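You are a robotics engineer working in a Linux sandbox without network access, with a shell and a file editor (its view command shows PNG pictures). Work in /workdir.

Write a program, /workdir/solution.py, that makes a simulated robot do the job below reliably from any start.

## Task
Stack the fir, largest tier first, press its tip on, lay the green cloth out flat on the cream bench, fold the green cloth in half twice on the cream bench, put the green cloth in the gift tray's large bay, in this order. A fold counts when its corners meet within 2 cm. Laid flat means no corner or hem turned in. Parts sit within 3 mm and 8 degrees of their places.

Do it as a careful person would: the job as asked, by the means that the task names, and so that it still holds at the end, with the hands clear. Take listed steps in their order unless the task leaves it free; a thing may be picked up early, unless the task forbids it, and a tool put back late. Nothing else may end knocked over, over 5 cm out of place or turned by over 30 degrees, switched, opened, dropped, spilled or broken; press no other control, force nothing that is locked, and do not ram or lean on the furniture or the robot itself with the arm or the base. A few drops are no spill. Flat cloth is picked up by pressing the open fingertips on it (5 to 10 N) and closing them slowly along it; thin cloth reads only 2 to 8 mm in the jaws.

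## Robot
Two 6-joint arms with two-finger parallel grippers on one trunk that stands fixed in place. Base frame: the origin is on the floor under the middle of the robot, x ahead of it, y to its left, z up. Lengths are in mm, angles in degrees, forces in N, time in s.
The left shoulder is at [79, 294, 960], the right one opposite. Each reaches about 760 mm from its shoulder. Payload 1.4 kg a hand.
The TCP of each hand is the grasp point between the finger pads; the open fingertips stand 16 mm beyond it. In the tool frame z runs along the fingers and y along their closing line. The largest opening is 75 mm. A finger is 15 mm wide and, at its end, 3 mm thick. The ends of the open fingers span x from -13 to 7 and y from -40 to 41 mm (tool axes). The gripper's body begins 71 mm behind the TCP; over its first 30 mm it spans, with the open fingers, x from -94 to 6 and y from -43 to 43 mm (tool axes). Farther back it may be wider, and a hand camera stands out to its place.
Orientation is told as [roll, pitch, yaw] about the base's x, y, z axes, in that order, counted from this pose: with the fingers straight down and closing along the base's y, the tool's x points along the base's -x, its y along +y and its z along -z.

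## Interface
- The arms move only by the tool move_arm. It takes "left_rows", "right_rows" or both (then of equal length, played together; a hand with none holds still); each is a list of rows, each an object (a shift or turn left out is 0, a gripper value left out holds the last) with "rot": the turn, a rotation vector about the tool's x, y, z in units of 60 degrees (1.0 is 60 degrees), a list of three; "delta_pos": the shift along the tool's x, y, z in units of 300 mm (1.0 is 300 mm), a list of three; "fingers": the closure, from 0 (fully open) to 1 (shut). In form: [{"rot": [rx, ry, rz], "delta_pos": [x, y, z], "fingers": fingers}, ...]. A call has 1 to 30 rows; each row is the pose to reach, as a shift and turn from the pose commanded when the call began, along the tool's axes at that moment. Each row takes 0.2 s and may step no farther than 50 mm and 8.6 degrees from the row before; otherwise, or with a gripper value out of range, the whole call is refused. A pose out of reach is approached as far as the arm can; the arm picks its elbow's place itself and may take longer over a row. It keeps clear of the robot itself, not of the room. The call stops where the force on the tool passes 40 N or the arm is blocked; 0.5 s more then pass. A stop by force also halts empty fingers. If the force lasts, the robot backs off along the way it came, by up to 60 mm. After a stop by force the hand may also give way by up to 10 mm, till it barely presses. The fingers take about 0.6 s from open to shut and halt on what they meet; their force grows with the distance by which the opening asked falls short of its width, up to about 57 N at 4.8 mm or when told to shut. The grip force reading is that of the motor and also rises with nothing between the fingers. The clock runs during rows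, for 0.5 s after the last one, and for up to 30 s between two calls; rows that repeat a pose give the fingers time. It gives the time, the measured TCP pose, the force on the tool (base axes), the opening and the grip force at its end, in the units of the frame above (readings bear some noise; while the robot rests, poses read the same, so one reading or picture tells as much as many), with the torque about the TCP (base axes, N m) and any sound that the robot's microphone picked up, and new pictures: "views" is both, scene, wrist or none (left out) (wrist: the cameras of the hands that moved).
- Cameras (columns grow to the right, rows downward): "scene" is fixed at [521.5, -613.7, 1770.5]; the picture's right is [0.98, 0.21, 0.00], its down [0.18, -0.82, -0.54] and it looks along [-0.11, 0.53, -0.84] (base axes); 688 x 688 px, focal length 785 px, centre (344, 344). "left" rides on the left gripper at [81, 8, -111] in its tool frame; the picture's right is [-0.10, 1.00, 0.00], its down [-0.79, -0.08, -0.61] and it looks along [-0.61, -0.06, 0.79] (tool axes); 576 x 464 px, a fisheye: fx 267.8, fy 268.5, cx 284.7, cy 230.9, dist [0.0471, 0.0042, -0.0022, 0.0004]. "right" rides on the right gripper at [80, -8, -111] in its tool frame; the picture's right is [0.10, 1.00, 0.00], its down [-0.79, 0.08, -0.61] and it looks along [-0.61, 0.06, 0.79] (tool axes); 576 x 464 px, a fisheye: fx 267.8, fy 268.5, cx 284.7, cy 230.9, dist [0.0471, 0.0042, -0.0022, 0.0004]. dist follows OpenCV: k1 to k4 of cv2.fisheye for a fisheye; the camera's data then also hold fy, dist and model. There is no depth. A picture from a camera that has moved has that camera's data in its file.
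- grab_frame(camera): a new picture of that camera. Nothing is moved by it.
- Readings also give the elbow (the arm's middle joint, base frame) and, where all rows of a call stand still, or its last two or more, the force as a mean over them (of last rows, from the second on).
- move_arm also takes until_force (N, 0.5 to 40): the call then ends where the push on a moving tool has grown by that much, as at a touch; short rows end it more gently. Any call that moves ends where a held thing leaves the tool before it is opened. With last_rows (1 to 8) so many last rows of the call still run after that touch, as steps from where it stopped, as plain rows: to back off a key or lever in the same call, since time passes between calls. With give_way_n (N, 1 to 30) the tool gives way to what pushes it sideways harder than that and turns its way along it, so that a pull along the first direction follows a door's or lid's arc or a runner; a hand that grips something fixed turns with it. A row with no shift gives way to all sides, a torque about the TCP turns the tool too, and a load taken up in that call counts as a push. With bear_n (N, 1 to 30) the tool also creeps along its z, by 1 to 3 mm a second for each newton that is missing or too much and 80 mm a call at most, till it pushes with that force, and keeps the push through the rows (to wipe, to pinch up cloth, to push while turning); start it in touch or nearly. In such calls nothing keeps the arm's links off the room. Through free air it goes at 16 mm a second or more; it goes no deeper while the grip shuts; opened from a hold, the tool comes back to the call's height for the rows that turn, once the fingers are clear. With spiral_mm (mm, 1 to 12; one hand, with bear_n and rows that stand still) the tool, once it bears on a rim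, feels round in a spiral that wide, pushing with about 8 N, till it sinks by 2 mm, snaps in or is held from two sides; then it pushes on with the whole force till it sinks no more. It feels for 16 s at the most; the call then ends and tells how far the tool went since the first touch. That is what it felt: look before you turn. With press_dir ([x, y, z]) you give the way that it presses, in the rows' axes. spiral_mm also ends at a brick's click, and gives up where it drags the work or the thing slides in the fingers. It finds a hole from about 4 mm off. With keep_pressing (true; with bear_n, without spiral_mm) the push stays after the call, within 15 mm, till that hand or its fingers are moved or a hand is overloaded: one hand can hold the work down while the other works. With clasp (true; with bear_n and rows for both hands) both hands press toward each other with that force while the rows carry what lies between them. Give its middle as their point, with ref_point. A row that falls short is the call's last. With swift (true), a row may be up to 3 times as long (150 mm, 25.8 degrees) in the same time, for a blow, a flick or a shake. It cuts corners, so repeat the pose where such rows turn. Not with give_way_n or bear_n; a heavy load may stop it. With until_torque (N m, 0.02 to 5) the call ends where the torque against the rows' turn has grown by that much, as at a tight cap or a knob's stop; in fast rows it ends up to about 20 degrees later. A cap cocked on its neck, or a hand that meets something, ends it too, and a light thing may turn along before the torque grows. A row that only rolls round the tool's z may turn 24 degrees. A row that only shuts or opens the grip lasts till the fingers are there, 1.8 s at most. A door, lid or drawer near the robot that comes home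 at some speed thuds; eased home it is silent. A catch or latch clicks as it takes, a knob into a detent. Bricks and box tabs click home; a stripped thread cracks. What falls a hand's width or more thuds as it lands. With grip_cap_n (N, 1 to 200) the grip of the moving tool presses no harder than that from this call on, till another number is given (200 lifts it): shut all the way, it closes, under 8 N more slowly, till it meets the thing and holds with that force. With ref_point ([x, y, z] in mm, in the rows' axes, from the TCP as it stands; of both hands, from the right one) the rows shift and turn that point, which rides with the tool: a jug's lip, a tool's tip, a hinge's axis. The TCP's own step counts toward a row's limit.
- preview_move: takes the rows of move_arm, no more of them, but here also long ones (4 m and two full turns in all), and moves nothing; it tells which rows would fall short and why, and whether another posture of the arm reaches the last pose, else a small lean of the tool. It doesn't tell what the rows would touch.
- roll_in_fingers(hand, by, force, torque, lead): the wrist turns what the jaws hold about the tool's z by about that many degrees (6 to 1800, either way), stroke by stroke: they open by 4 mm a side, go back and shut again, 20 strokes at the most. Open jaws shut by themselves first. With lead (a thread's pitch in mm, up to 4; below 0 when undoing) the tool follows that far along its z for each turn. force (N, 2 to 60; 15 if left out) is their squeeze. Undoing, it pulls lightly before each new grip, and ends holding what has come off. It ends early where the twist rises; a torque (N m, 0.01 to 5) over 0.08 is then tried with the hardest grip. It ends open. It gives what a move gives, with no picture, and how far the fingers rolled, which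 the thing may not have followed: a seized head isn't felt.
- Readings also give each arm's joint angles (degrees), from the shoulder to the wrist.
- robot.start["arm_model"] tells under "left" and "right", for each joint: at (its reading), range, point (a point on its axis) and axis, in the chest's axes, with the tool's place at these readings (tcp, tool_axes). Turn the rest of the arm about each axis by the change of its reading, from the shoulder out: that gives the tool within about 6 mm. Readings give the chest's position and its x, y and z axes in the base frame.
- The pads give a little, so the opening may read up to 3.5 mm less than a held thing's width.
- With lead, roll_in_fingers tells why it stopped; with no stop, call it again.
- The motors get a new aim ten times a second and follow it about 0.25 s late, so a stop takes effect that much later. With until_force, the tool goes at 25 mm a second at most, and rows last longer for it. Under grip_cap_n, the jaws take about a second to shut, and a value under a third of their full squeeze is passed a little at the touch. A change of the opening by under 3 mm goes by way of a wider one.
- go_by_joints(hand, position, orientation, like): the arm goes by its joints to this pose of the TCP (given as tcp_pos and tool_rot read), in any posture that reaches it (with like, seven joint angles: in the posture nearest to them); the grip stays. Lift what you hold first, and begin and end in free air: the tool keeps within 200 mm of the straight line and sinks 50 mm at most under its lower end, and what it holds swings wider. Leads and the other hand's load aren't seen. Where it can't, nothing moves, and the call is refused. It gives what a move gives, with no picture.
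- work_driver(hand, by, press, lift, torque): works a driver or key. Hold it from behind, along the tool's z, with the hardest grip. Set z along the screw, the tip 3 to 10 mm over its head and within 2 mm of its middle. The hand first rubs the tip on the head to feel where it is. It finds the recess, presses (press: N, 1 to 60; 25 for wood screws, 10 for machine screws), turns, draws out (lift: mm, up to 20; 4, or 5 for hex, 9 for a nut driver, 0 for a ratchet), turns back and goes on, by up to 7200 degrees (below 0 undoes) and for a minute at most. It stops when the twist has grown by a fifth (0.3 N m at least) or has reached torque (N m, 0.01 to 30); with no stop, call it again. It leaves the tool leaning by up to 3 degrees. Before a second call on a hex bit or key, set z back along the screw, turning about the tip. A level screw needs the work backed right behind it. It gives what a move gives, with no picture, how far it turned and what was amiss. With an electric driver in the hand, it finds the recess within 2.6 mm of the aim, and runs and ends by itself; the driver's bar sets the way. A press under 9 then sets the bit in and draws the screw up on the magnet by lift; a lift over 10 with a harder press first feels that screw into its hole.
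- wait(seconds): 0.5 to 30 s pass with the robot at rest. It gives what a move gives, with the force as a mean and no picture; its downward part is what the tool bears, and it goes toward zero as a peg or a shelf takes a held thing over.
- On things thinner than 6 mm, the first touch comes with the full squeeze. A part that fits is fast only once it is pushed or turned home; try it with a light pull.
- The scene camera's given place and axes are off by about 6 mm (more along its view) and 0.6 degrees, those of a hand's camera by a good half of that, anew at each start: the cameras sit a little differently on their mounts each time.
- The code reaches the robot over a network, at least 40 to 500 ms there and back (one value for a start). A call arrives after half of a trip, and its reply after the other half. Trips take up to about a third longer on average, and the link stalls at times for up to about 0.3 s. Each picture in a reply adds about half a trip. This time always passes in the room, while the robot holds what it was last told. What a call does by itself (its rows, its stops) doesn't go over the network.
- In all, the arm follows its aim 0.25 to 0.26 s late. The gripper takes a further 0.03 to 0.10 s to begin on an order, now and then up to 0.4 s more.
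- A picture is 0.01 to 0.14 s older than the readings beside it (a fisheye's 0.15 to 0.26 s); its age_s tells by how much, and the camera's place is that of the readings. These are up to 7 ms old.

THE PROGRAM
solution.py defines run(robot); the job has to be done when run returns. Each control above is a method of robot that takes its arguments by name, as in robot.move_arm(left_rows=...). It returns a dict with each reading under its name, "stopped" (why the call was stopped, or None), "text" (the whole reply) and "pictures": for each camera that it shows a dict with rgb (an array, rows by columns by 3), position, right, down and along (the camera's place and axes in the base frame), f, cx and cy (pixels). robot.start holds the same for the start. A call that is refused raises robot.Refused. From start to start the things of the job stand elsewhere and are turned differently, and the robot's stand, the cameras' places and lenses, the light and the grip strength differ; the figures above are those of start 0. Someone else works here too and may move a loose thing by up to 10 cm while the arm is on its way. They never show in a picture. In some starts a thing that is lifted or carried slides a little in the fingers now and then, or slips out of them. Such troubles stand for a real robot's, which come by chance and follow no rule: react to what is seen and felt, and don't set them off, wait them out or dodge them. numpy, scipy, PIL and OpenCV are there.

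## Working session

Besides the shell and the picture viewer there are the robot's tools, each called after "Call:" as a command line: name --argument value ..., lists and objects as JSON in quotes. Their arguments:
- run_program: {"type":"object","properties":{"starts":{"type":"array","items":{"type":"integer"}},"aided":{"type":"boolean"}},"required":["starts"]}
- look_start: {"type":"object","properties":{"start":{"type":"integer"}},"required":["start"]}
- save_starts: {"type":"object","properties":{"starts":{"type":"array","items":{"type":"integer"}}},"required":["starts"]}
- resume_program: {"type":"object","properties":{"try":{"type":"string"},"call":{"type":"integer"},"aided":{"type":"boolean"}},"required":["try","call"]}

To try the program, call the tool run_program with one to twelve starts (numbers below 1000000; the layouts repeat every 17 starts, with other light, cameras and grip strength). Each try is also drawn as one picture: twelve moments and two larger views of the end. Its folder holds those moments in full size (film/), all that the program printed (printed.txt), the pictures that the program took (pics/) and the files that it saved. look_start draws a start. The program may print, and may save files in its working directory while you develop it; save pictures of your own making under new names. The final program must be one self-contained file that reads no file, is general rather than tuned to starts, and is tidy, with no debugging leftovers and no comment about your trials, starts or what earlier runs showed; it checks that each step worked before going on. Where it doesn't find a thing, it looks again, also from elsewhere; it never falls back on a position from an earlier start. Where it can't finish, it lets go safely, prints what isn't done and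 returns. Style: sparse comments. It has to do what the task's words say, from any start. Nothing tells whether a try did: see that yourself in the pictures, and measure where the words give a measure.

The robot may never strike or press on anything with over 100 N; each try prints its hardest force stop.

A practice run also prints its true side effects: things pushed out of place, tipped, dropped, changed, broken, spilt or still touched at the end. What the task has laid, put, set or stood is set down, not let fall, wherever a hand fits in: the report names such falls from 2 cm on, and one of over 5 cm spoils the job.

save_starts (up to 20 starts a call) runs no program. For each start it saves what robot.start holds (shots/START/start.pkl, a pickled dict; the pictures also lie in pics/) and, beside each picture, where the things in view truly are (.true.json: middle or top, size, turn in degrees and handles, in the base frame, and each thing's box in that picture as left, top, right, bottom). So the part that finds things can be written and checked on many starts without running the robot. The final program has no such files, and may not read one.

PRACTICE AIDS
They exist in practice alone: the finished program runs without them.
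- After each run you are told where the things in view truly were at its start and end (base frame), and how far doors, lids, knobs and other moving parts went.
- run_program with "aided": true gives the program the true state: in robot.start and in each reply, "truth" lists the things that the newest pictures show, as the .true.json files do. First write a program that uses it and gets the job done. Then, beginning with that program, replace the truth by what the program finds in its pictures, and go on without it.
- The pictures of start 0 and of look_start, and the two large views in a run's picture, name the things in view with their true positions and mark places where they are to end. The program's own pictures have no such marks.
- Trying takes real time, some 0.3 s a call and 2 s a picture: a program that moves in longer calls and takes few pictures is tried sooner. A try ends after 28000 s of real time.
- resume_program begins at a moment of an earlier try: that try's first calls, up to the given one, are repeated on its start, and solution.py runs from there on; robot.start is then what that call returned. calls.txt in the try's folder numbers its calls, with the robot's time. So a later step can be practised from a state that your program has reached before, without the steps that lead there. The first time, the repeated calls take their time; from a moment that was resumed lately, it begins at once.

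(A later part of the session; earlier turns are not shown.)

```bash
cd /workdir; cat src/a_geometry.py src/b_vision.py src/c_arm.py
```

```text
"""Stack the fir, then flatten and fold the cloth and pack it into the gift tray.

Lengths are in mm and angles in degrees. A hand's pose is the point between
its fingertips and its rotation matrix.
"""
import copy
import itertools

import cv2
import numpy as np
from scipy.ndimage import gaussian_filter1d, map_coordinates
from scipy.optimize import linear_sum_assignment
from scipy.spatial.distance import cdist
from scipy.spatial.transform import Rotation

BENCH_Z = 740.0
BENCH_SIZE = np.array([580.0, 900.0])
TRAY_SIZE = np.array([336.0, 236.0])
TRAY_RIM_Z = BENCH_Z + 30
TRAY_FLOOR_Z = BENCH_Z + 5
BAY_CENTRE = np.array([50.0, 0.0])
BAY_SIZE = 224.0

UP = np.array([0.0, 0.0, 1.0])
DOWN = np.diag([-1.0, 1.0, -1.0])


class Failed(Exception):
    """A step that could not be done."""


# ---------------------------------------------------------------- geometry

def norm(v):
    return np.linalg.norm(v, axis=-1)


def unit(v):
    v = np.asarray(v, float)
    return v / np.maximum(norm(v), 1e-9)[..., None]


def dot(a, b):
    return (a * b).sum(-1)


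def perp(v):
    return np.stack([-v[..., 1], v[..., 0]], -1)


def bearing(v):
    v = np.asarray(v)
    return np.degrees(np.arctan2(v[..., 1], v[..., 0]))


def heading(angle):
    return np.stack([np.cos(np.radians(angle)), np.sin(np.radians(angle))], -1)


def wrap(angle, period=360):
    return (angle + period / 2) % period - period / 2


def at(xy, z):
    xy = np.asarray(xy, float)[..., :2]
    return np.concatenate([xy, np.broadcast_to(z, xy.shape[:-1])[..., None]], -1)


def turn(vector):
    return cv2.Rodrigues(np.radians(np.asarray(vector, float)))[0]


def turn_of(R):
    return Rotation.from_matrix(R).as_rotvec(degrees=True)


def attitude(yaw, lean):
    """Jaws level; with a positive lean the fingers point along the yaw."""
    return turn([0, 0, yaw]) @ turn([0, -lean, 0]) @ DOWN


def place(frame, points):
    """Points given in a planar frame (x, y, yaw), in the room."""
    points, u = np.asarray(points, float), heading(frame[2])
    return np.asarray(frame[:2]) + points[..., :1] * u + points[..., 1:2] * perp(u)


def local(frame, points):
    d, u = np.asarray(points, float)[..., :2] - frame[:2], heading(frame[2])
    return np.stack([d @ u, d @ perp(u)], -1)


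def ahead(frame, distance):
    return np.array([*place(frame, [distance, 0]), frame[2]])


def box(size):
    return np.array([[-1, -1], [1, -1], [1, 1], [-1, 1]]) * np.asarray(size) / 2


def along(a, b, step, margin=0.0):
    a, b = np.asarray(a, float), np.asarray(b, float)
    length = norm(b - a)
    return a + np.linspace(margin, length - margin, max(2, int(length / step)))[:, None] * unit(b - a)


def sides(polygon, step, margin):
    """Points on a counter-clockwise polygon, with their inward normals."""
    points, inward = [], []
    for a, b in zip(polygon, np.roll(polygon, -1, 0)):
        points.append(along(a, b, step, margin))
        inward.append(np.tile(perp(unit(b - a)), (len(points[-1]), 1)))
    return np.vstack(points), np.vstack(inward)


# ------------------------------------------------------------------ vision

class View:
    """A picture with its camera."""

    def __init__(self, picture):
        self.rgb = np.asarray(picture['rgb'], np.float32)
        self.t = np.array(picture['position'], float)
        self.R = np.array([picture[k] for k in ('right', 'down', 'along')], float).T
        self.f = np.array([picture['f'], picture.get('fy', picture['f'])])
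        self.c = np.array([picture['cx'], picture['cy']])
        self.lens = picture.get('dist') if picture.get('model') == 'fisheye' else None
        soft = cv2.GaussianBlur(self.rgb, (0, 0), 0.7)
        self.red, self.grey = 2 * soft[..., 0] - soft[..., 1], soft.mean(2)
        tint = (soft[..., 1] + 1) / (soft[..., 0] + 1)
        pale = (self.grey >= np.percentile(self.grey, 70)) & (np.abs(tint - 0.98) < 0.09)
        balanced = soft[..., 0] * (np.median(tint[pale]) if pale.any() else 1)
        self.green = (soft[..., 1] - balanced) / (soft[..., 1] + balanced + 20)
        self.blind = np.ones(self.grey.shape, bool)
        self.blind[2:-2, 2:-2] = False
        if self.lens is not None:
            v, u = np.indices(self.grey.shape)
            self.blind |= np.hypot(u - self.c[0], v - self.c[1]) > 1.07 * self.f[0]

    def posed(self, t, R):
        view = copy.copy(self)
        view.t, view.R = t, R
        return view

    def moved(self, twist, pivot):
        R = turn(twist[3:6])
        return self.posed(pivot + twist[:3] + R @ (self.t - pivot), R @ self.R)

    def bend(self, angle):
        return angle * (1 + sum(k * angle ** (2 * i + 2) for i, k in enumerate(self.lens)))

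    def project(self, points):
        q = (np.asarray(points, float) - self.t) @ self.R
        if self.lens is None:
            return self.c + self.f * q[..., :2] / np.maximum(q[..., 2:], 1)
        angle = np.minimum(np.arctan2(norm(q[..., :2]), q[..., 2]), 1.6)
        return self.c + self.f * unit(q[..., :2]) * self.bend(angle)[..., None]

    def rays(self, pixels):
        q = (np.asarray(pixels, float) - self.c) / self.f
        if self.lens is not None:
            angles = np.linspace(0, 1.5, 300)
            q = unit(q) * np.tan(np.interp(norm(q), self.bend(angles), angles))[..., None]
        return unit(at(q, 1.0)) @ self.R.T

    def cast(self, pixels, z):
        rays = self.rays(pixels)
        return (self.t + rays * ((z - self.t[2]) / np.minimum(rays[..., 2:], -1e-3)))[..., :2]

    def sample(self, image, points):
        return pick(image, self.project(points))

    def normals(self, points, inward):
        """Picture normals of level edges, toward the side that inward names."""
        pixels = self.project(points)
        n = perp(unit(self.project(points + at(perp(inward), 0.0)) - pixels))
        return n * np.sign(((self.project(points + at(inward, 0.0)) - pixels) * n).sum(1))[:, None]


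def pick(image, pixels):
    where = [pixels[..., 1], pixels[..., 0]]
    if image.dtype == bool:
        return map_coordinates(image.view(np.uint8), where, order=0, mode='nearest') > 0
    return map_coordinates(image, where, order=1, mode='nearest')


def grid(low, high, step):
    return np.stack(np.meshgrid(*(np.arange(a, b, step) for a, b in zip(low, high)), indexing='ij'), -1)


def scan_edges(image, blind, pixels, normals, reach, contrast):
    """Rising edges along each normal: their offsets and their weights from 0 to 1."""
    s = np.arange(-np.ceil(reach) - 2, np.ceil(reach) + 2.1, 0.5)
    line = pixels[:, None] + s[:, None] * normals[:, None]
    profile = sum(pick(image, line + k * perp(normals)[:, None]) for k in (-1, 0, 1)) / 3
    hidden = pick(blind, line)
    rise = profile[:, 4:] - profile[:, :-4]
    a, b, c = rise[:, :-2], rise[:, 1:-1], rise[:, 2:]
    peak = (b >= a) & (b > c) & (b > contrast / 3) & ~hidden[:, :-6] & ~hidden[:, 6:]
    offsets = s[3:-3] + 0.25 * np.clip((a - c) / np.minimum(a - 2 * b + c, -1e-9), -1, 1)
    return offsets, peak * np.minimum(b / contrast, 1)


def fit_edges(image, blind, draw, cov, contrast, noise=1.0):
    """Fit a model's outline to a picture, starting from zero parameters with covariance cov.

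    draw(x) gives the outline's pixels and its normals toward the brighter side.
    Returns x, the information that the picture gave, and which points were matched.
    """
    def linearise(x):
        pixels, normals = draw(x)
        steps = [((draw(x + e)[0] - pixels) * normals).sum(1) for e in np.eye(len(x)) * 0.05]
        return pixels, normals, np.array(steps).T / 0.05

    rng = np.random.default_rng(0)
    prior = np.linalg.inv(cov)
    x, spread = np.zeros(len(cov)), 1.5 * cov
    for _ in range(12):
        pixels, normals, J = linearise(x)
        shown = ~pick(blind, pixels)
        if shown.sum() < 4:
            return x, np.zeros_like(cov), np.zeros(len(pixels), bool)
        width = np.median(np.sqrt(((J @ spread) * J).sum(1))[shown])
        if width < 0.8:
            break
        offsets, weights = scan_edges(image, blind, pixels, normals, min(4 * width + 3, 80), contrast)
        blur = max(2.0, 0.8 * width)
        score = cv2.GaussianBlur(weights, (2 * int(3 * blur) + 1, 1), blur) * blur * 2.5
        score = np.pad(np.minimum(score, 1), ((0, 0), (1, 1)))
        tries = rng.multivariate_normal(np.zeros(len(x)), spread, 1500)
        index = np.clip(np.rint(2 * tries @ J.T).astype(int) + score.shape[1] // 2, 0, score.shape[1] - 1)
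        merit = score[np.arange(len(J)), index].sum(1) - 0.15 * (((x + tries) @ prior) * (x + tries)).sum(1)
        best = tries[np.argsort(merit)[-60:]]
        x, spread = x + best.mean(0), 0.9 * np.atleast_2d(np.cov(best.T)) + 0.12 * spread
    for reach in (3.0, 2.0, 1.5, 1.2):
        pixels, normals, J = linearise(x)
        offsets, weights = scan_edges(image, blind, pixels, normals, 1.5 * reach, contrast)
        weights = weights * np.exp(-(offsets / reach) ** 2)
        rows, nearest = np.arange(len(J)), weights.argmax(1)
        offset, weight = offsets[rows, nearest], weights[rows, nearest]
        info = J.T @ (J * weight[:, None]) / noise ** 2
        x = x + np.linalg.solve(info + prior, J.T @ (weight * offset) / noise ** 2 - prior @ x)
    return x, info, weight > 0.2


def tray_walls(step):
    """Points on the middle of the tray's walls and divider, with their normals."""
    points, normals = sides(box(TRAY_SIZE - 6), step, 10)
    x = BAY_CENTRE[0] - BAY_SIZE / 2 - 3
    divider = along([x, -BAY_SIZE / 2], [x, BAY_SIZE / 2], step, 8)
    return np.vstack([points, divider]), np.vstack([normals, np.tile([1.0, 0.0], (len(divider), 1))])


def room_edges(bench, tray, eye):
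    """The bench's edges and those of the tray's rim that face the eye (given in the tray's frame)."""
    points, inward = sides(box(BENCH_SIZE), 16, 10)
    walls, normals = tray_walls(10)
    normals = normals * np.where(((walls - eye) * normals).sum(1) > 0, 1, -1)[:, None]
    return (np.vstack([at(place(bench, points), BENCH_Z), at(place(tray, walls - 3 * normals), TRAY_RIM_Z)]),
            np.vstack([place([0, 0, bench[2]], inward), place([0, 0, tray[2]], normals)]))


def search_outline(view, points, bright, z, yaws):
    """The planar frame at which an outline, brighter toward its normals, fits best."""
    step, low = 2.0, np.array([0.0, -800.0])
    room = at(grid(low, [1100, 800], step), z)
    plan = cv2.GaussianBlur(np.log(view.sample(view.grey, room) + 15), (0, 0), 0.8)
    slope = np.stack(np.gradient(plan), -1) * ~view.sample(view.blind, room)[..., None]
    slope = (slope / (norm(slope)[..., None] + 0.04)).astype(np.float32)
    found = []
    for yaw in yaws:
        cells = np.rint(place([0, 0, yaw], points) / step).astype(int)
        corner = cells.min(0)
        pattern = np.zeros((*(cells.max(0) - corner + 1), 2), np.float32)
        pattern[tuple((cells - corner).T)] = place([0, 0, yaw], bright)
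        _, score, _, spot = cv2.minMaxLoc(cv2.matchTemplate(slope, pattern, cv2.TM_CCORR))
        found.append((score, *(low + (np.array(spot[::-1]) - corner) * step), yaw))
    return np.array(max(found)[1:])


def search_tray(view):
    walls, normals = tray_walls(3)
    return search_outline(view, np.vstack([walls - 3 * normals, walls + 3 * normals]),
                          np.vstack([normals, -normals]), TRAY_RIM_Z, np.arange(-30, 30.1, 1.5))


def find_room(view):
    """The scene camera's corrected pose and the frames of the bench and the tray, or None."""
    points, inward = sides(box(BENCH_SIZE), 4, 10)
    bench = search_outline(view, np.vstack([points + k * inward for k in range(-8, 9, 2)]),
                           np.tile(inward, (9, 1)), BENCH_Z, np.arange(-10, 10.1, 1.0))
    tray = search_tray(view)
    eye = local(tray, view.t)

    def draw(x):
        trial = view.moved(x, view.t)
        edge, bright = room_edges(bench + x[6:9], tray + x[9:], eye)
        return trial.project(edge), trial.normals(edge, bright)

    cov = np.diag(np.square([7, 7, 7, 0.5, 0.5, 0.5, 12, 12, 0.6, 12, 12, 0.8]))
    cov[:3, :3] += 15 ** 2 * np.outer(view.R[:, 2], view.R[:, 2])
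    # The searches have already put both middles on the right pixels.
    def middles(x):
        return view.moved(x, view.t).project([at(bench + x[6:9], BENCH_Z), at(tray + x[9:], TRAY_RIM_Z)]).ravel()
    J = np.array([middles(e) - middles(0 * e) for e in np.eye(12)]).T / np.array([[5], [5], [1.5], [1.5]])
    cov = np.linalg.inv(np.linalg.inv(cov) + J.T @ J)
    x, _, matched = fit_edges(view.grey, view.blind, draw, cov, 25)
    if matched[-len(tray_walls(10)[0]):].mean() < 0.4 or matched.mean() < 0.4:
        return None
    return view.moved(x, view.t), bench + x[6:9], tray + x[9:]


# -------------------------------------------------------------------- arms

SHOULDER = {'left': np.array([60.0, 300.0, 960.0]), 'right': np.array([60.0, -300.0, 960.0])}
UPPER_ARM, FOREARM, ELBOW_KINK, WRIST_LINK = 264.0, 252.2, 13.76, 74.0
JOINT_RANGE = np.array([[-140, 140], [-60, 112], [27, 165], [-85, 85], [8, 172], [-114, 114]], float)
TCP = np.array([0.0, 0.0, -16.0])
WRIST = np.array([-44.0, 0.0, -182.4])
STIFFNESS = np.array([400.0, 400.0, 400.0, 20.0, 15.0, 10.0]) * 1000  # N mm a radian
FRICTION = 0.4
PLATFORM = (np.array([-20.0, 0.0, 0.0]), np.array([360.0, 860.0]), 793.0, 853.0)


def solve_arm(side, p, R):
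    """Joint angles for poses; out of reach shows as an elbow below its range."""
    x, y, z = np.moveaxis(R, -1, 0)
    w = p + R @ WRIST - SHOULDER[side]
    out = at(unit(w[..., :2]), 0.0)
    pitch = np.degrees(np.arctan2(dot(z, out), z[..., 2])) % 360
    link = heading(pitch)
    span = np.stack([w[..., 2], norm(w[..., :2]) - 20], -1) - WRIST_LINK * link
    c = (dot(span, span) - UPPER_ARM ** 2 - FOREARM ** 2) / (2 * UPPER_ARM * FOREARM)
    bend = np.degrees(np.arccos(np.clip(c, -1, 1)))
    lift = bearing(span) - bearing([UPPER_ARM, 0] + FOREARM * heading(bend))
    axis = link[..., 1:] * UP - link[..., :1] * out
    return np.stack([bearing(w), lift, bend + ELBOW_KINK - 100 * np.maximum(c - 1, 0), pitch - lift - bend - ELBOW_KINK,
                     np.degrees(np.arccos(dot(z[..., :2], perp(out)))),
                     np.degrees(np.arctan2(dot(y, axis), -dot(x, axis)))], -1)


def pose_arm(side, q):
    """A point on each joint's axis, the axes, and the hand's pose."""
    plane = turn([0, 0, q[0]])
    shoulder = SHOULDER[side] + 20 * plane[:, 0]
    elbow = shoulder + plane @ turn([0, q[1], 0]) @ UP * UPPER_ARM
    wrist = elbow + plane @ turn([0, q[1] + q[2] - ELBOW_KINK, 0]) @ UP * FOREARM
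    link = plane @ turn([0, q[1] + q[2] + q[3] - 180, 0])
    centre = wrist - WRIST_LINK * link[:, 2]
    R = link @ turn([90 - q[4], 0, 0]) @ turn([0, 0, -q[5]]) @ DOWN
    points = np.array([SHOULDER[side], shoulder, elbow, wrist, centre, centre])
    axes = np.array([UP, plane[:, 1], plane[:, 1], plane[:, 1], link[:, 0], R[:, 2]])
    return points, axes, (centre - R @ WRIST, R)


def slack(side, p, R):
    """How far the joints are from their ends. The elbow counts half, as it turns fast near full stretch."""
    q = solve_arm(side, p, R)
    return (np.minimum(q - JOINT_RANGE[:, 0], JOINT_RANGE[:, 1] - q) * [1, 1, 0.5, 1, 1, 1]).min(-1)


def lowest_corner(R):
    """From a hand's point to the corner on which its leaning fingertips touch down."""
    return R[:, 0] * (-13 if R[2, 0] > 0 else 6)


def hand_balls(p, R, gap):
    """The gripper and its camera as spheres (x, y, z, radius)."""
    finger = np.array([[3, 2, -2, 2], [-3, 2, -2, 2], [3, 3, -15, 3], [-13, 3, -16, 3], [3, 5, -30, 5],
                       [-25, 4, -33, 4], [0, 9, -52, 9], [-40, 4, -46, 4], [-60, 4, -55, 4],
                       [-76, 4, -60, 4], [-90, 4, -64, 4], [-3, 14, -80, 14], [-30, 14, -80, 14]], float)
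    finger[:, 1] += gap / 2
    body = [[x, y, -102, 20] for x in (-12, -44, -76) for y in (-25, 25)]
    body += [[-44, 0, -135, 38], [-44, 0, -182, 36], [25, 0, -140, 10], [55, 0, -135, 12], [93, 0, -142, 24]]
    balls = np.vstack([finger, finger * [1, -1, 1, 1], body])
    return np.column_stack([p + balls[:, :3] @ R.T, balls[:, 3]])


def link_balls(side, p, R):
    """The arm as spheres: first its mount and upper arm (eight), then forearm and wrist."""
    (mount, shoulder, elbow, wrist, centre, _), axes, _ = pose_arm(side, solve_arm(side, p, R))
    kink = np.cross(unit(wrist - elbow), axes[2]) * 45
    points = [mount - 70 * UP, *np.linspace(shoulder, elbow, 7), *np.linspace(elbow + kink, wrist, 7),
              centre + 55 * axes[4]]
    return np.column_stack([points, np.full(len(points), 44.0)])


def arm_balls(side, p, R, gap):
    return np.vstack([hand_balls(p, R, gap), link_balls(side, p, R)])


def ball_gap(a, b):
    return (cdist(a[:, :3], b[:, :3]) - a[:, None, 3] - b[:, 3]).min()


def block_gap(balls, block):
    frame, size, low, high = block
    d = np.column_stack([np.abs(local(frame, balls)) - size / 2,
                         np.abs(balls[:, 2] - (low + high) / 2) - (high - low) / 2])
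    return (norm(np.maximum(d, 0)) + np.minimum(d.max(1), 0) - balls[:, 3]).min()


def tray_gap(balls, tray):
    spots = local(tray, balls)
    outside = np.abs(spots) - TRAY_SIZE / 2
    level = np.maximum(norm(np.maximum(outside, 0)) + np.minimum(outside.max(1), 0), BAY_SIZE / 2 - np.abs(spots - BAY_CENTRE).max(1))
    d = np.column_stack([level, balls[:, 2] - TRAY_RIM_Z])
    return (norm(np.maximum(d, 0)) + np.minimum(d.max(1), 0) - balls[:, 3]).min()


def pillar_gap(balls, centre, radius, top):
    d = np.column_stack([norm(balls[:, :2] - centre) - radius, balls[:, 2] - top])
    return (norm(np.maximum(d, 0)) + np.minimum(d.max(1), 0) - balls[:, 3]).min()


def screened(eye, points, balls):
    """Which points the spheres hide from the eye."""
    d, rays = balls[:, :3] - eye, unit(points - eye)
    depth = rays @ d.T
    return ((depth > 0) & ((d * d).sum(1) - depth ** 2 < (balls[:, 3] + 12) ** 2)).any(-1)


class Hand:
    """One arm: its readings, its last aim, and what the pictures told of its true pose."""

    # Spread of six joint zeros, two tilts and three shifts of the mount.
    FIXED = np.square([1.5, 1.5, 1.5, 2.5, 2.5, 4.5, 1.0, 1.3, 10, 10, 6])
    POSTURAL = np.square([0.3, 0.4, 0.4, 0.7, 0.7, 0.5, 0, 0, 1.5, 1.5, 1.5])
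    PLAY = np.square([0.04, 0.04, 0.04, 0.15, 0.15, 0.15, 0, 0, 0.2, 0.2, 0.2])
    POSTURE_SCALE = np.array([25, 25, 30, 35, 25, 60])

    def __init__(self, side, reply):
        self.side = side
        self.read(reply)
        self.aim = self.reading
        self.gap = self.width
        self.fixes, self.fix_weights, self.bias = [], None, np.zeros(6)
        self.tip_pixels = [], []
        self.adrift = True
        self.load = 0.0

    def read(self, reply):
        R = Rotation.from_euler('xyz', reply[self.side + '_tool_rot'], degrees=True).as_matrix() @ DOWN
        self.reading = np.array(reply[self.side + '_tcp_pos']) - R @ TCP, R
        self.width = reply[self.side + '_grip_width']
        self.force = np.array(reply.get(self.side + '_mean force', reply[self.side + '_wrist_force']))

    def posture(self, p, R):
        """The joint angles, and how each source of error moves the hand."""
        q = solve_arm(self.side, p, R)
        points, axes, _ = pose_arm(self.side, q)
        points, axes = np.vstack([points, points[0], points[0]]), np.vstack([axes, np.eye(3)[:2]])
        return q, np.vstack([np.hstack([np.radians(np.cross(axes, p - points)), axes]), np.eye(6)[:3]]).T

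    def kernel(self, a, b):
        near = np.exp(-0.5 * norm((a[0] - b[0]) / self.POSTURE_SCALE) ** 2)
        return (a[1] * (self.FIXED + near * self.POSTURAL)) @ b[1].T

    def error(self, p, R):
        """Mean and covariance of the twist from a read pose to the true one (a Gaussian process)."""
        here = self.posture(p, R)
        cov = self.kernel(here, here) + (here[1] * self.PLAY) @ here[1].T
        if not self.fixes:
            return np.zeros(6), cov
        cross = np.hstack([self.kernel(here, fix) for fix in self.fixes])
        gain = cross @ self.fix_weights
        return gain @ np.concatenate([fix[2] for fix in self.fixes]), cov - gain @ cross.T

    def learn(self, twist, cov, afresh):
        q, J = self.posture(*self.reading)
        if afresh:
            self.fixes = [fix for fix in self.fixes if norm((fix[0] - q) / self.POSTURE_SCALE) > 1.5]
        self.fixes = self.fixes[-59:] + [(q, J, twist, cov + (J * self.PLAY) @ J.T)]
        K = np.block([[self.kernel(a, b) + (a[3] if a is b else 0) for b in self.fixes] for a in self.fixes])
        self.fix_weights = np.linalg.inv(K)
        self.bias = self.error(*self.reading)[0]

    def truly(self, p, R):
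        twist = self.error(p, R)[0]
        return p + twist[:3], turn(twist[3:]) @ R

    def as_read(self, p, R):
        read = p, R
        for _ in range(3):
            twist = self.error(*read)[0]
            read = p - twist[:3], turn(-twist[3:]) @ R
        return read

    def pushing(self, p, R, force, sliding=0.0):
        """The pose to aim at so that the soft joints press down with a force at this one, sliding in a direction."""
        J = self.posture(*self.as_read(p, R))[1][:, :6]
        twist = J @ np.degrees(np.degrees(force * (FRICTION * sliding - UP) @ J[:3]) / STIFFNESS)
        return p + twist[:3], turn(twist[3:]) @ R

    def reaches(self, p, R):
        return slack(self.side, *self.as_read(p, R)) > 0

    @property
    def pose(self):
        return self.truly(*self.reading)

    @property
    def balls(self):
        return arm_balls(self.side, *self.pose, self.width)

    def eye(self, picture):
        """The hand's picture, its camera placed as the fingertips in it show."""
        view, (p, R) = View(picture), self.reading
        weight, pull = 1e-3 * np.eye(3), np.zeros(3)
        for tip, pixels in zip(np.array([[5.2, -39.8, 0], [5.2, 39.8, 0]]) @ R.T + p, self.tip_pixels):
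            pixel = find_fingertip(view, view.project(tip)) if self.width > 74 else None
            if pixel is not None:
                pixels.append(pixel)
            if pixels:
                ray = view.rays(np.median(pixels, 0))
                across = np.eye(3) - np.outer(ray, ray)
                weight, pull = weight + across, pull + across @ (tip - view.t)
        view.t = view.t + np.linalg.solve(weight, pull)
        half = self.width / 2
        shape = np.array([[10, half + 7, 3], [14, half + 24, -62], [14, 52, -90], [5, 45, -130], [0, 35, -190]])
        mask = np.zeros(view.blind.shape, np.uint8)
        cv2.fillPoly(mask, [np.int32(view.project(np.vstack([shape, shape[::-1] * [1, -1, 1]]) @ R.T + p))], 1)
        view.gripper = mask > 0
        return view


def find_fingertip(view, pixel):
    """The apex of the dark finger near a pixel, if it stands against a plain bright ground."""
    u, v = np.int32(pixel) - 16
    patch = cv2.resize(view.rgb[v:v + 32, u:u + 32].max(2), None, fx=4, fy=4)
    ground = np.percentile(patch[:16], 5)
    _, labels = cv2.connectedComponents(np.uint8(patch < (ground + patch.min()) / 2))
    if ground < 70 or not labels[-1].any():
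        return None
    rows, columns = np.nonzero(labels == np.bincount(labels[-1][labels[-1] > 0]).argmax())
    if np.ptp(columns[rows <= rows.min() + 16]) > 44:
        return None
    return np.array([columns[rows <= rows.min() + 4].mean(), rows.min()]) / 4 - 0.375 + [u, v]
```

```bash
cd /workdir; cat src/d_cell.py src/f_shape.py src/z_main.py
```

```text
# ------------------------------------------------------- moving and looking

class Cell:
    """The robot and what it knows of the bench."""

    def __init__(self, robot):
        self.robot = robot
        self.left, self.right = Hand('left', robot.start), Hand('right', robot.start)
        self.hands = self.left, self.right
        self.camera = View(robot.start['pictures']['scene'])
        self.bench = self.tray = self.post = None
        self.parts = {}
        self.heard = ''

    def other(self, hand):
        return self.right if hand is self.left else self.left

    def drive(self, tracks, **options):
        """Play rows of (position, rotation, gap), given as read. Tells whether they ran to the end."""
        views = options.pop('views', None)
        # A picture is older than its readings, so the arms rest before it.
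        count = max(len(track) for track in tracks.values()) + 2 * bool(views)
        for first in range(0, count, 30):
            rows = {}
            for hand, track in tracks.items():
                p0, R0 = hand.aim
                track = (track + track[-1:] * count)[first:min(first + 30, count)]
                rows[hand.side + '_rows'] = [
                    {'delta_pos': (R0.T @ (p + R @ TCP - p0 - R0 @ TCP) / 300).tolist(),
                     'rot': (turn_of(R0.T @ R) / 60).tolist(),
                     'fingers': float(np.clip(1 - gap / 75, 0, 1))} for p, R, gap in track]
                hand.aim, hand.gap = track[-1][:2], track[-1][2]
            if views and first + 30 >= count:
                options['views'] = views
            self.reply = self.robot.move_arm(**rows, **options)
            self.heard += self.reply.get('heard', '')
            cut = bool(self.reply['stopped']) or 'out of reach' in self.reply['text']
            for hand in self.hands:
                hand.read(self.reply)
                if hand in tracks and cut:
                    hand.aim, hand.adrift = hand.reading, True
            for hand in tracks: trace(self, hand, count, options)  #dev
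            if cut:
                return False
        return True

    def follow(self, ways, step=30.0, swing=7.0, rest=0, **options):
        """Move hands together through true poses (position, rotation[, gap]) on straight lines."""
        knots = {}
        for hand, way in ways.items():
            knots[hand] = [(*hand.aim, hand.gap)]
            for p, R, *gap in way:
                knots[hand].append((*hand.as_read(p, R), gap[0] if gap else knots[hand][-1][2]))
        tracks = {hand: [] for hand in ways}
        for legs in zip(*(zip(k, k[1:]) for k in knots.values())):
            rows = max(max(norm(b[0] - a[0]) / step, norm(turn_of(a[1].T @ b[1])) / swing) for a, b in legs)
            for track, (a, b) in zip(tracks.values(), legs):
                for t in np.linspace(0, 1, max(1, int(np.ceil(rows - 0.1))) + 1)[1:]:
                    track.append((a[0] + t * (b[0] - a[0]), a[1] @ turn(t * turn_of(a[1].T @ b[1])),
                                  a[2] + t * (b[2] - a[2])))
        return self.drive({hand: track + track[-1:] * rest for hand, track in tracks.items()}, **options)

    def glide(self, hand, *pose, **options):
        return self.follow({hand: [pose]}, **options)

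    def grip(self, hand, gap, **options):
        return self.drive({hand: [(*hand.aim, gap)] * 2}, **options)

    def clearance(self, hand, p, R, gap, without=None, alone=False):
        """The room that an arm has at a pose, the bench's top aside."""
        links, balls = link_balls(hand.side, p, R), hand_balls(p, R, gap)
        if hand.load:
            balls = np.vstack([balls, [[*at(p[:2] + hand.load * heading(a), p[2]), 2] for a in range(0, 360, 45)]])
        # The robot guards its own body by the pose that it reads.
        read = np.column_stack([p - hand.bias[:3] + (balls[:, :3] - p) @ turn(hand.bias[3:]), balls[:, 3]])
        gaps = [block_gap(balls, PLATFORM) - 5, block_gap(read, PLATFORM) - 12, ball_gap(balls, links[:8])]
        balls = np.vstack([balls, links[4:]])
        if not alone:
            gaps.append(ball_gap(balls, arm_balls(self.other(hand).side, *self.other(hand).reading, 75)))
        if self.bench is not None:
            gaps.append(BENCH_SIZE[0] / 2 - (local(self.bench, balls)[:, 0] + balls[:, 3]).max())
            gaps.append(tray_gap(balls, self.tray))
        pillars = [(centre, part.radius, BENCH_Z + part.height) for part, centre in self.parts.items()]
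        if self.post is not None:
            pillars += [(self.post, *size) for size in FIR_ENVELOPE]
        return min(gaps + [pillar_gap(balls, *pillar) for pillar in pillars if pillar[0] is not without])

    def route(self, hand, p, R, gap):
        """Read poses on a way by the joints, arching as high and wide as it must."""
        start, goal = solve_arm(hand.side, *hand.aim), solve_arm(hand.side, *hand.as_read(p, R))
        t, rng = np.linspace(0, 1, 61)[:, None], np.random.default_rng(0)
        ramp = np.clip(np.minimum(t, 1 - t) * 4, 0, 1)
        rise = np.array([0, -1, 0, 1, 0, 0])
        detours = [(arch * rise, arch * rise) for arch in (0, 6, 12, 20, 30, 42)]
        detours += list(rng.uniform(5, 35, (70, 2, 1)) * rise + rng.normal(0, [12, 5, 18, 8, 15, 20], (70, 2, 6)))
        best = None
        for rank, (first, last) in enumerate(detours):
            s = np.clip((t - 0.17) / 0.66, 0, 1) if rank else t
            qs = start + s * (goal - start) + ramp * (first + s * (last - first))
            qs[1:-1] = np.clip(qs[1:-1], *(JOINT_RANGE + [-2, 2]).T)
            poses = [pose_arm(hand.side, q)[2] for q in qs]
            room = np.array([min(self.clearance(hand, *pose, max(gap, hand.width)),
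                                 (hand_balls(*pose, 75) @ [0, 0, 1, -1]).min() - BENCH_Z - 15) for pose in poses[::2]])
            ends = np.minimum(np.where(t[::2, 0] < 0.5, room[0], room[-1]) - 3, 25)
            lack = min((room - ends - ramp[::2, 0] * (25 - ends)).min(), 0)
            if best is None or lack > best[0] + 1:
                best = lack, poses
            if best[0] >= -1 - 0.05 * rank:
                break
        if best[0] < -2: say('   route lack', round(best[0], 1))  #dev
        return best[1]

    def travel(self, hand, p, R, gap=None, step=42.0, again=True, **options):
        """Go through free air to a true pose."""
        gap = hand.gap if gap is None else gap
        if hand.adrift:
            self.restate_aim(hand)
        poses = [hand.aim] + self.route(hand, p, R, gap)[1:]
        joints = np.abs(np.diff([solve_arm(hand.side, *pose) for pose in poses], axis=0)).max(1)
        cost = np.cumsum([0] + [max(norm(b[0] - a[0]) / step, norm(turn_of(a[1].T @ b[1])) / 8, q / 10, 1e-6)
                                for a, b, q in zip(poses, poses[1:], joints)])
        track = []
        for mark in np.interp(np.linspace(0, cost[-1], int(cost[-1]) + 2)[1:], cost, np.arange(len(cost))):
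            i = min(int(mark), len(poses) - 2)
            (pa, Ra), (pb, Rb), t = poses[i], poses[i + 1], mark - i
            track.append((pa + t * (pb - pa), Ra @ turn(t * turn_of(Ra.T @ Rb)), gap))
        return (self.drive({hand: track + track[-1:]}, **options)
                or again and not hand.load and self.travel(hand, p, R, gap, step / 2, False, **options))

    def restate_aim(self, hand):
        """Rows count from the last commanded pose, which is known only roughly after a move was cut short."""
        q = np.clip(solve_arm(hand.side, *hand.aim), *JOINT_RANGE.T)
        p, R = pose_arm(hand.side, q)[2]
        try:
            self.reply = self.robot.go_by_joints(
                hand=hand.side, position=(p + R @ TCP).tolist(),
                orientation=Rotation.from_matrix(R @ DOWN).as_euler('xyz', degrees=True).tolist())
        except self.robot.Refused:
            say('   RESTATE refused')  #dev
            return
        hand.read(self.reply)
        hand.adrift = bool(self.reply['stopped'])
        hand.aim = hand.reading if hand.adrift else (p, R)
        say('   RESTATE'); trace(self, hand, 0, {})  #dev

    def hide_robot(self, view, hands):
        """Mark what the platform and these arms cover in a view."""
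        view = view.posed(view.t, view.R)
        shape = view.blind.shape
        rays = view.rays(grid([1.5, 1.5], shape, 4)[..., ::-1])
        hidden = screened(view.t, view.t + rays, np.vstack([hand.balls for hand in hands]))
        frame, size, low, high = PLATFORM
        ends = [(at(frame[:2] + k * (size / 2 + 6), z) - view.t) / (rays + 1e-9) for k, z in ((-1, low), (1, high))]
        hidden |= np.maximum(np.minimum(*ends).max(-1), 0) < np.maximum(*ends).min(-1)
        view.blind = view.blind | (cv2.resize(np.uint8(hidden), shape[::-1], interpolation=cv2.INTER_NEAREST) > 0)
        return view

    def picture(self, camera):
        """The picture that came with the last move, else a new one."""
        picture = self.reply['pictures'].pop(camera, None)
        return picture or self.robot.grab_frame(camera=camera)['pictures'][camera]

    def glance(self, hand):
        """The hand's view, placed by the edges of bench and tray; view.hand is the hand's true pose."""
        view, (p, R) = hand.eye(self.picture(hand.side)), hand.reading
        twist, cov = hand.error(p, R)
        view.blind = self.hide_robot(view.moved(twist, p), [self.other(hand)]).blind
        points, inward = room_edges(self.bench, self.tray, local(self.tray, view.t))
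        blind = view.blind | view.gripper | (cv2.dilate(np.uint8(view.green > 0.15), np.ones((7, 7))) > 0)

        def draw(x):
            trial = view.moved(twist + x, p)
            return trial.project(points), trial.normals(points, inward)

        for doubt in (0, 1):
            cov = cov + doubt * np.diag(np.square([10, 10, 10, 1.5, 1.5, 1.5]))
            x, info, matched = fit_edges(view.grey, blind, draw, cov, 25, noise=1.5)
            shown = (~pick(blind, draw(x)[0])).sum()
            found = matched.sum() >= max(15 + 25 * doubt, (0.55 + 0.2 * doubt) * shown)
            if found:
                break
        say('   glance' + '?' * doubt, hand.side, matched.sum(), '/', shown, 'twist', twist, 'x', x, 'sd', np.sqrt(np.diag(cov))[:3], np.sqrt(np.diag(np.linalg.inv(np.linalg.inv(cov) + info)))[:3])  #dev
        if not found:
            x = np.zeros(6)
        else:
            own = np.linalg.inv(info + 1e-4 * np.eye(6))
            hand.learn(twist + x + own @ np.linalg.solve(cov, x), own, afresh=doubt)
        view = view.moved(twist + x, p)
        view.hand = p + (twist + x)[:3], turn((twist + x)[3:]) @ R
        return view

    def stand_aside(self, hand, points):
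        """Take an arm out of the scene camera's view of some points."""
        def hidden(balls):
            return screened(self.camera.t, points, balls).mean()

        outward, here = np.sign(SHOULDER[hand.side][1]), hand.pose[0]
        options = []
        for swing in (-25, 0, 25, 50, 75):
            for radius, z, lean in ((215, 985.0, 8), (300, 985.0, 8), (330, 1150.0, 40)):
                p = at(SHOULDER[hand.side][:2] + radius * heading(outward * swing), z)
                R = attitude(outward * swing, lean)
                options.append((hidden(arm_balls(hand.side, p, R, 75)) + 1e-6 * norm(p - here) - 1e-5 * min(swing, 0), p, R))
        least, p, R = min(options, key=lambda option: option[0])
        if hidden(hand.balls) > least:
            self.travel(hand, p, R)

    def make_way(self, hand):
        """Draw an arm back over its own side."""
        outward = np.sign(SHOULDER[hand.side][1])
        p = hand.pose[0]
        if outward * p[1] < 270 or p[2] < 950:
            self.travel(hand, at(SHOULDER[hand.side][:2] + 215 * heading(outward * 25), 985.0), attitude(outward * 25, 8))

    def overlook(self, points):
        """The scene camera's view, with the arms clear of some points."""
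        for hand in self.hands:
            self.stand_aside(hand, points)
        self.reply = {'pictures': {}}
        view = View(self.picture('scene')).posed(self.camera.t, self.camera.R)
        return self.hide_robot(view, self.hands)

    def bench_points(self):
        return at(place(self.bench, grid(-BENCH_SIZE / 2 + 20, BENCH_SIZE / 2, 45).reshape(-1, 2)), BENCH_Z)

    def on_bench(self, points, margin=0.0):
        return (np.abs(local(self.bench, points)) < BENCH_SIZE / 2 - margin).all(-1)

    def learn_room(self):
        """Find bench and tray, then let both hands find themselves over them."""
        for far in (800, 500, 650):
            room = find_room(self.overlook(at(grid([200, -500], [far, 500], 50).reshape(-1, 2), BENCH_Z)))
            if room:
                break
        else:
            raise Failed('the bench and the tray were not found')
        self.camera, self.bench, self.tray = room
        say('room', self.bench, self.tray)  #dev

    def warm_up(self, hand):
        """First fixes of a hand's true pose, from high above."""
        outward = np.sign(SHOULDER[hand.side][1])
        for x, y, z, yaw in ((410, 200, 980, 0), (380, 140, 900, -35), (410, 260, 940, 25), (370, 120, 980, -20)):
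            if len(hand.fixes) >= 2:
                return
            self.make_way(self.other(hand))
            self.travel(hand, np.array([x, outward * y, z + 30.0 * (outward < 0)]), attitude(outward * yaw, 14), 75, views='wrist')
            self.glance(hand)
        if not hand.fixes:
            raise Failed(f'the {hand.side} camera does not see the bench')

    def press(self, poses, force):
        """Lower hands onto what lies at their poses and bear on it. Returns the poses that do so."""
        self.follow({hand: [(p + 7 * UP, R)] for hand, (p, R) in poses.items()}, step=14, rest=2)
        free = {hand: 0.6 * hand.force[2] for hand in poses}
        aims = {hand: (p + (p - hand.pose[0]) * [0.6, 0.6, 0], R) for hand, (p, R) in poses.items()}
        for _ in range(6):
            self.follow({hand: [hand.pushing(*aims[hand], force)] for hand in poses}, step=5, rest=2)
            lack = {hand: 0.4 * (aims[hand][0][2] - hand.pose[0][2]) + 0.35 * (force + free[hand] - hand.force[2])
                    for hand in poses}
            if all(abs(depth) < 0.5 + 0.06 * force for depth in lack.values()):
                break
            aims = {hand: (p - lack[hand] * UP, R) for hand, (p, R) in aims.items()}
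        return aims


# ------------------------------------------------------- the cloth's shape

CLOTH_SIZE = np.array([372.0, 298.0])
HELD_WIDTH = 0.6


def find_outline(view, bench, z=BENCH_Z + 1):
    """The largest green patch on the bench as counter-clockwise points 2 mm apart, or None."""
    low = -BENCH_SIZE / 2 - 10
    cells = at(place(bench, grid(low, -low, 1.0)), z)
    green = cv2.GaussianBlur(view.sample(view.green, cells), (0, 0), 1.0)
    if (green > 0.07).sum() < 8000:
        return None
    mask = np.uint8(green > 0.4 * np.median(green[green > 0.07]))
    mask = cv2.morphologyEx(cv2.morphologyEx(mask, cv2.MORPH_OPEN, np.ones((3, 3))), cv2.MORPH_CLOSE, np.ones((9, 9)))
    contour = max(cv2.findContours(mask, cv2.RETR_EXTERNAL, cv2.CHAIN_APPROX_NONE)[0], key=cv2.contourArea)
    points = gaussian_filter1d(contour[:, 0, ::-1] + low, 1.5, axis=0, mode='wrap')
    length = np.cumsum(norm(points - np.roll(points, 1, 0)))
    points = np.column_stack([np.interp(np.arange(length[0], length[-1], 2), length, c) for c in points.T])
    return place(bench, points) if area(points) > 8000 else None


def area(polygon):
    return cv2.contourArea(np.float32(polygon))


def centroid(polygon):
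    moments = cv2.moments(np.float32(polygon))
    return np.array([moments['m10'], moments['m01']]) / moments['m00']


def depth_in(polygon, point):
    return cv2.pointPolygonTest(np.float32(polygon), tuple(map(float, point)), True)


def outward_normals(outline):
    return -perp(unit(np.roll(outline, -4, 0) - np.roll(outline, 4, 0)))


def fit_sheet(outline, shown, size, expected=None):
    """Corners of the sheet of this size whose hems run along most of the outline; the first side is size[0] long."""
    normals, middle = outward_normals(outline) * shown[:, None], centroid(outline)
    angles, offsets = np.arange(0, 360, 2), np.arange(-120, 121, 2.0)
    facing = heading(angles) @ normals.T > np.cos(np.radians(17))
    reach = heading(angles) @ (outline - middle).T
    shift = heading(angles[:90]) @ (np.zeros(2) if expected is None else expected[:2] - middle)
    bands = []
    for width in size:
        votes = np.array([np.exp(-((r[f, None] - width / 2 - offsets) / 9) ** 2).sum(0) for r, f in zip(reach, facing)])
        votes = np.sqrt(votes[:90] + 10) + np.sqrt(votes[90:, ::-1] + 10)
        votes -= np.minimum(np.abs(offsets - shift[:, None]) * (0.01 if expected is None else 0.08), 3.5)
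        bands.append((votes.max(1), offsets[votes.argmax(1)]))
    skew = wrap(angles[:90, None] - angles[:90] - 90, 180)
    merit = bands[0][0][:, None] + bands[1][0] - (skew / 5) ** 2
    if expected is not None:
        merit -= 3 * (np.abs(wrap(angles[:90, None] - expected[2], 180)) > 45)
    i, j = np.unravel_index(merit.argmax(), merit.shape)
    sign = np.sign(perp(heading(angles[i])) @ heading(angles[j]))
    axes = np.array([heading(angles[i]), sign * heading(angles[j])])
    corners = middle + np.linalg.solve(axes, (box(size) + [bands[0][1][i], sign * bands[1][1][j]]).T).T
    return np.array([hem_crossing(outline, normals, *np.roll(corners, 1 - k, 0)[:3]) for k in range(4)])


def hem_crossing(outline, normals, before, corner, after):
    """Where the two hems would meet, judged from their stretches nearest to the corner."""
    rows, values = [], []
    for end, side in ((before, 1), (after, -1)):
        u = unit(end - corner)
        n = side * perp(u)
        s, d = (outline - corner) @ u, (outline - corner) @ n
        usable = (normals @ n > 0.94) & (np.abs(d) < 20) & (s > 0) & (s < norm(end - corner))
        A, line = np.column_stack([np.ones(len(s)), s / 100]), np.zeros(2)
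        for spread in (15, 8, 5, 4):
            weights = usable * np.exp(-s / 60) / (1 + ((d - A @ line) / spread) ** 4)
            line = np.linalg.solve(A.T @ (A * weights[:, None]) + np.diag([0.01, 0.3]), A.T @ (weights * d))
        rows.append(n - u * line[1] / 100)
        values.append(line[0])
    return corner + np.linalg.solve(rows, values)


class Flap:
    """A corner that is missing from the outline, taken to be turned in over a straight crease."""

    def __init__(self, sheet, k):
        self.corner = sheet.corners[k]
        self.inward = unit(unit(sheet.corners[k - 1] - self.corner) + unit(sheet.corners[k - 3] - self.corner))
        normals = heading(bearing(-self.inward) + np.arange(-45, 46, 3))
        depths = self.corner @ normals.T - (sheet.inner @ normals.T).max(0)
        self.depth, self.normal = depths.max(), normals[depths.argmax()]


class Sheet:
    """The cloth as it lies: its outline, and the corners that it would have if it lay flat."""

    def __init__(self, outline, shown, size, expected=None):
        self.outline, self.shown, self.size = outline, shown, size
        self.corners = fit_sheet(outline, shown, size, expected)
        c = self.corners
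        self.frame = np.array([*c.mean(0), bearing(c[1] + c[2] - c[0] - c[3])])
        self.inner = np.array([p for p in outline if depth_in(c, p) > -12] + [self.frame[:2]])
        self.flaps = sorted((Flap(self, k) for k in range(4)), key=lambda flap: -flap.depth)

    def facing(self, yaw):
        """The frame and the size, turned by quarter turns to point nearest to a yaw, and the corners in that order."""
        turns = int(round(wrap(yaw - self.frame[2]) / 90))
        frame = np.array([*self.frame[:2], yaw + wrap(self.frame[2] - yaw, 90)])
        return frame, np.roll(self.size, turns), np.roll(self.corners, -turns, 0)

    def spots(self, margin, step):
        """Points on the cloth, at least so far from its outline."""
        points = grid(self.outline.min(0), self.outline.max(0), step).reshape(-1, 2)
        return points[[depth_in(self.outline[::3], point) > margin for point in points]]

    def shows_in(self, view):
        """Whether a hand's view has the outline where it was."""
        normals = outward_normals(self.outline)
        inside, outside = (at(self.outline + k * normals, BENCH_Z + 2) for k in (-9, 9))
        blind = view.blind | view.gripper
        shown = self.shown & ~view.sample(blind, inside) & ~view.sample(blind, outside) & (norm(self.outline - view.t[:2]) < 240)
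        right = (view.sample(view.green, inside) > 0.04) & (view.sample(view.green, outside) < 0.06)
        say('   shows', shown.sum(), round(right[shown].mean(), 2))  #dev
        return (right & shown).sum() >= 0.3 * shown.sum()


def run(robot):
    cell = Cell(robot)
    cell.learn_room()
    Fir(cell).build()
```

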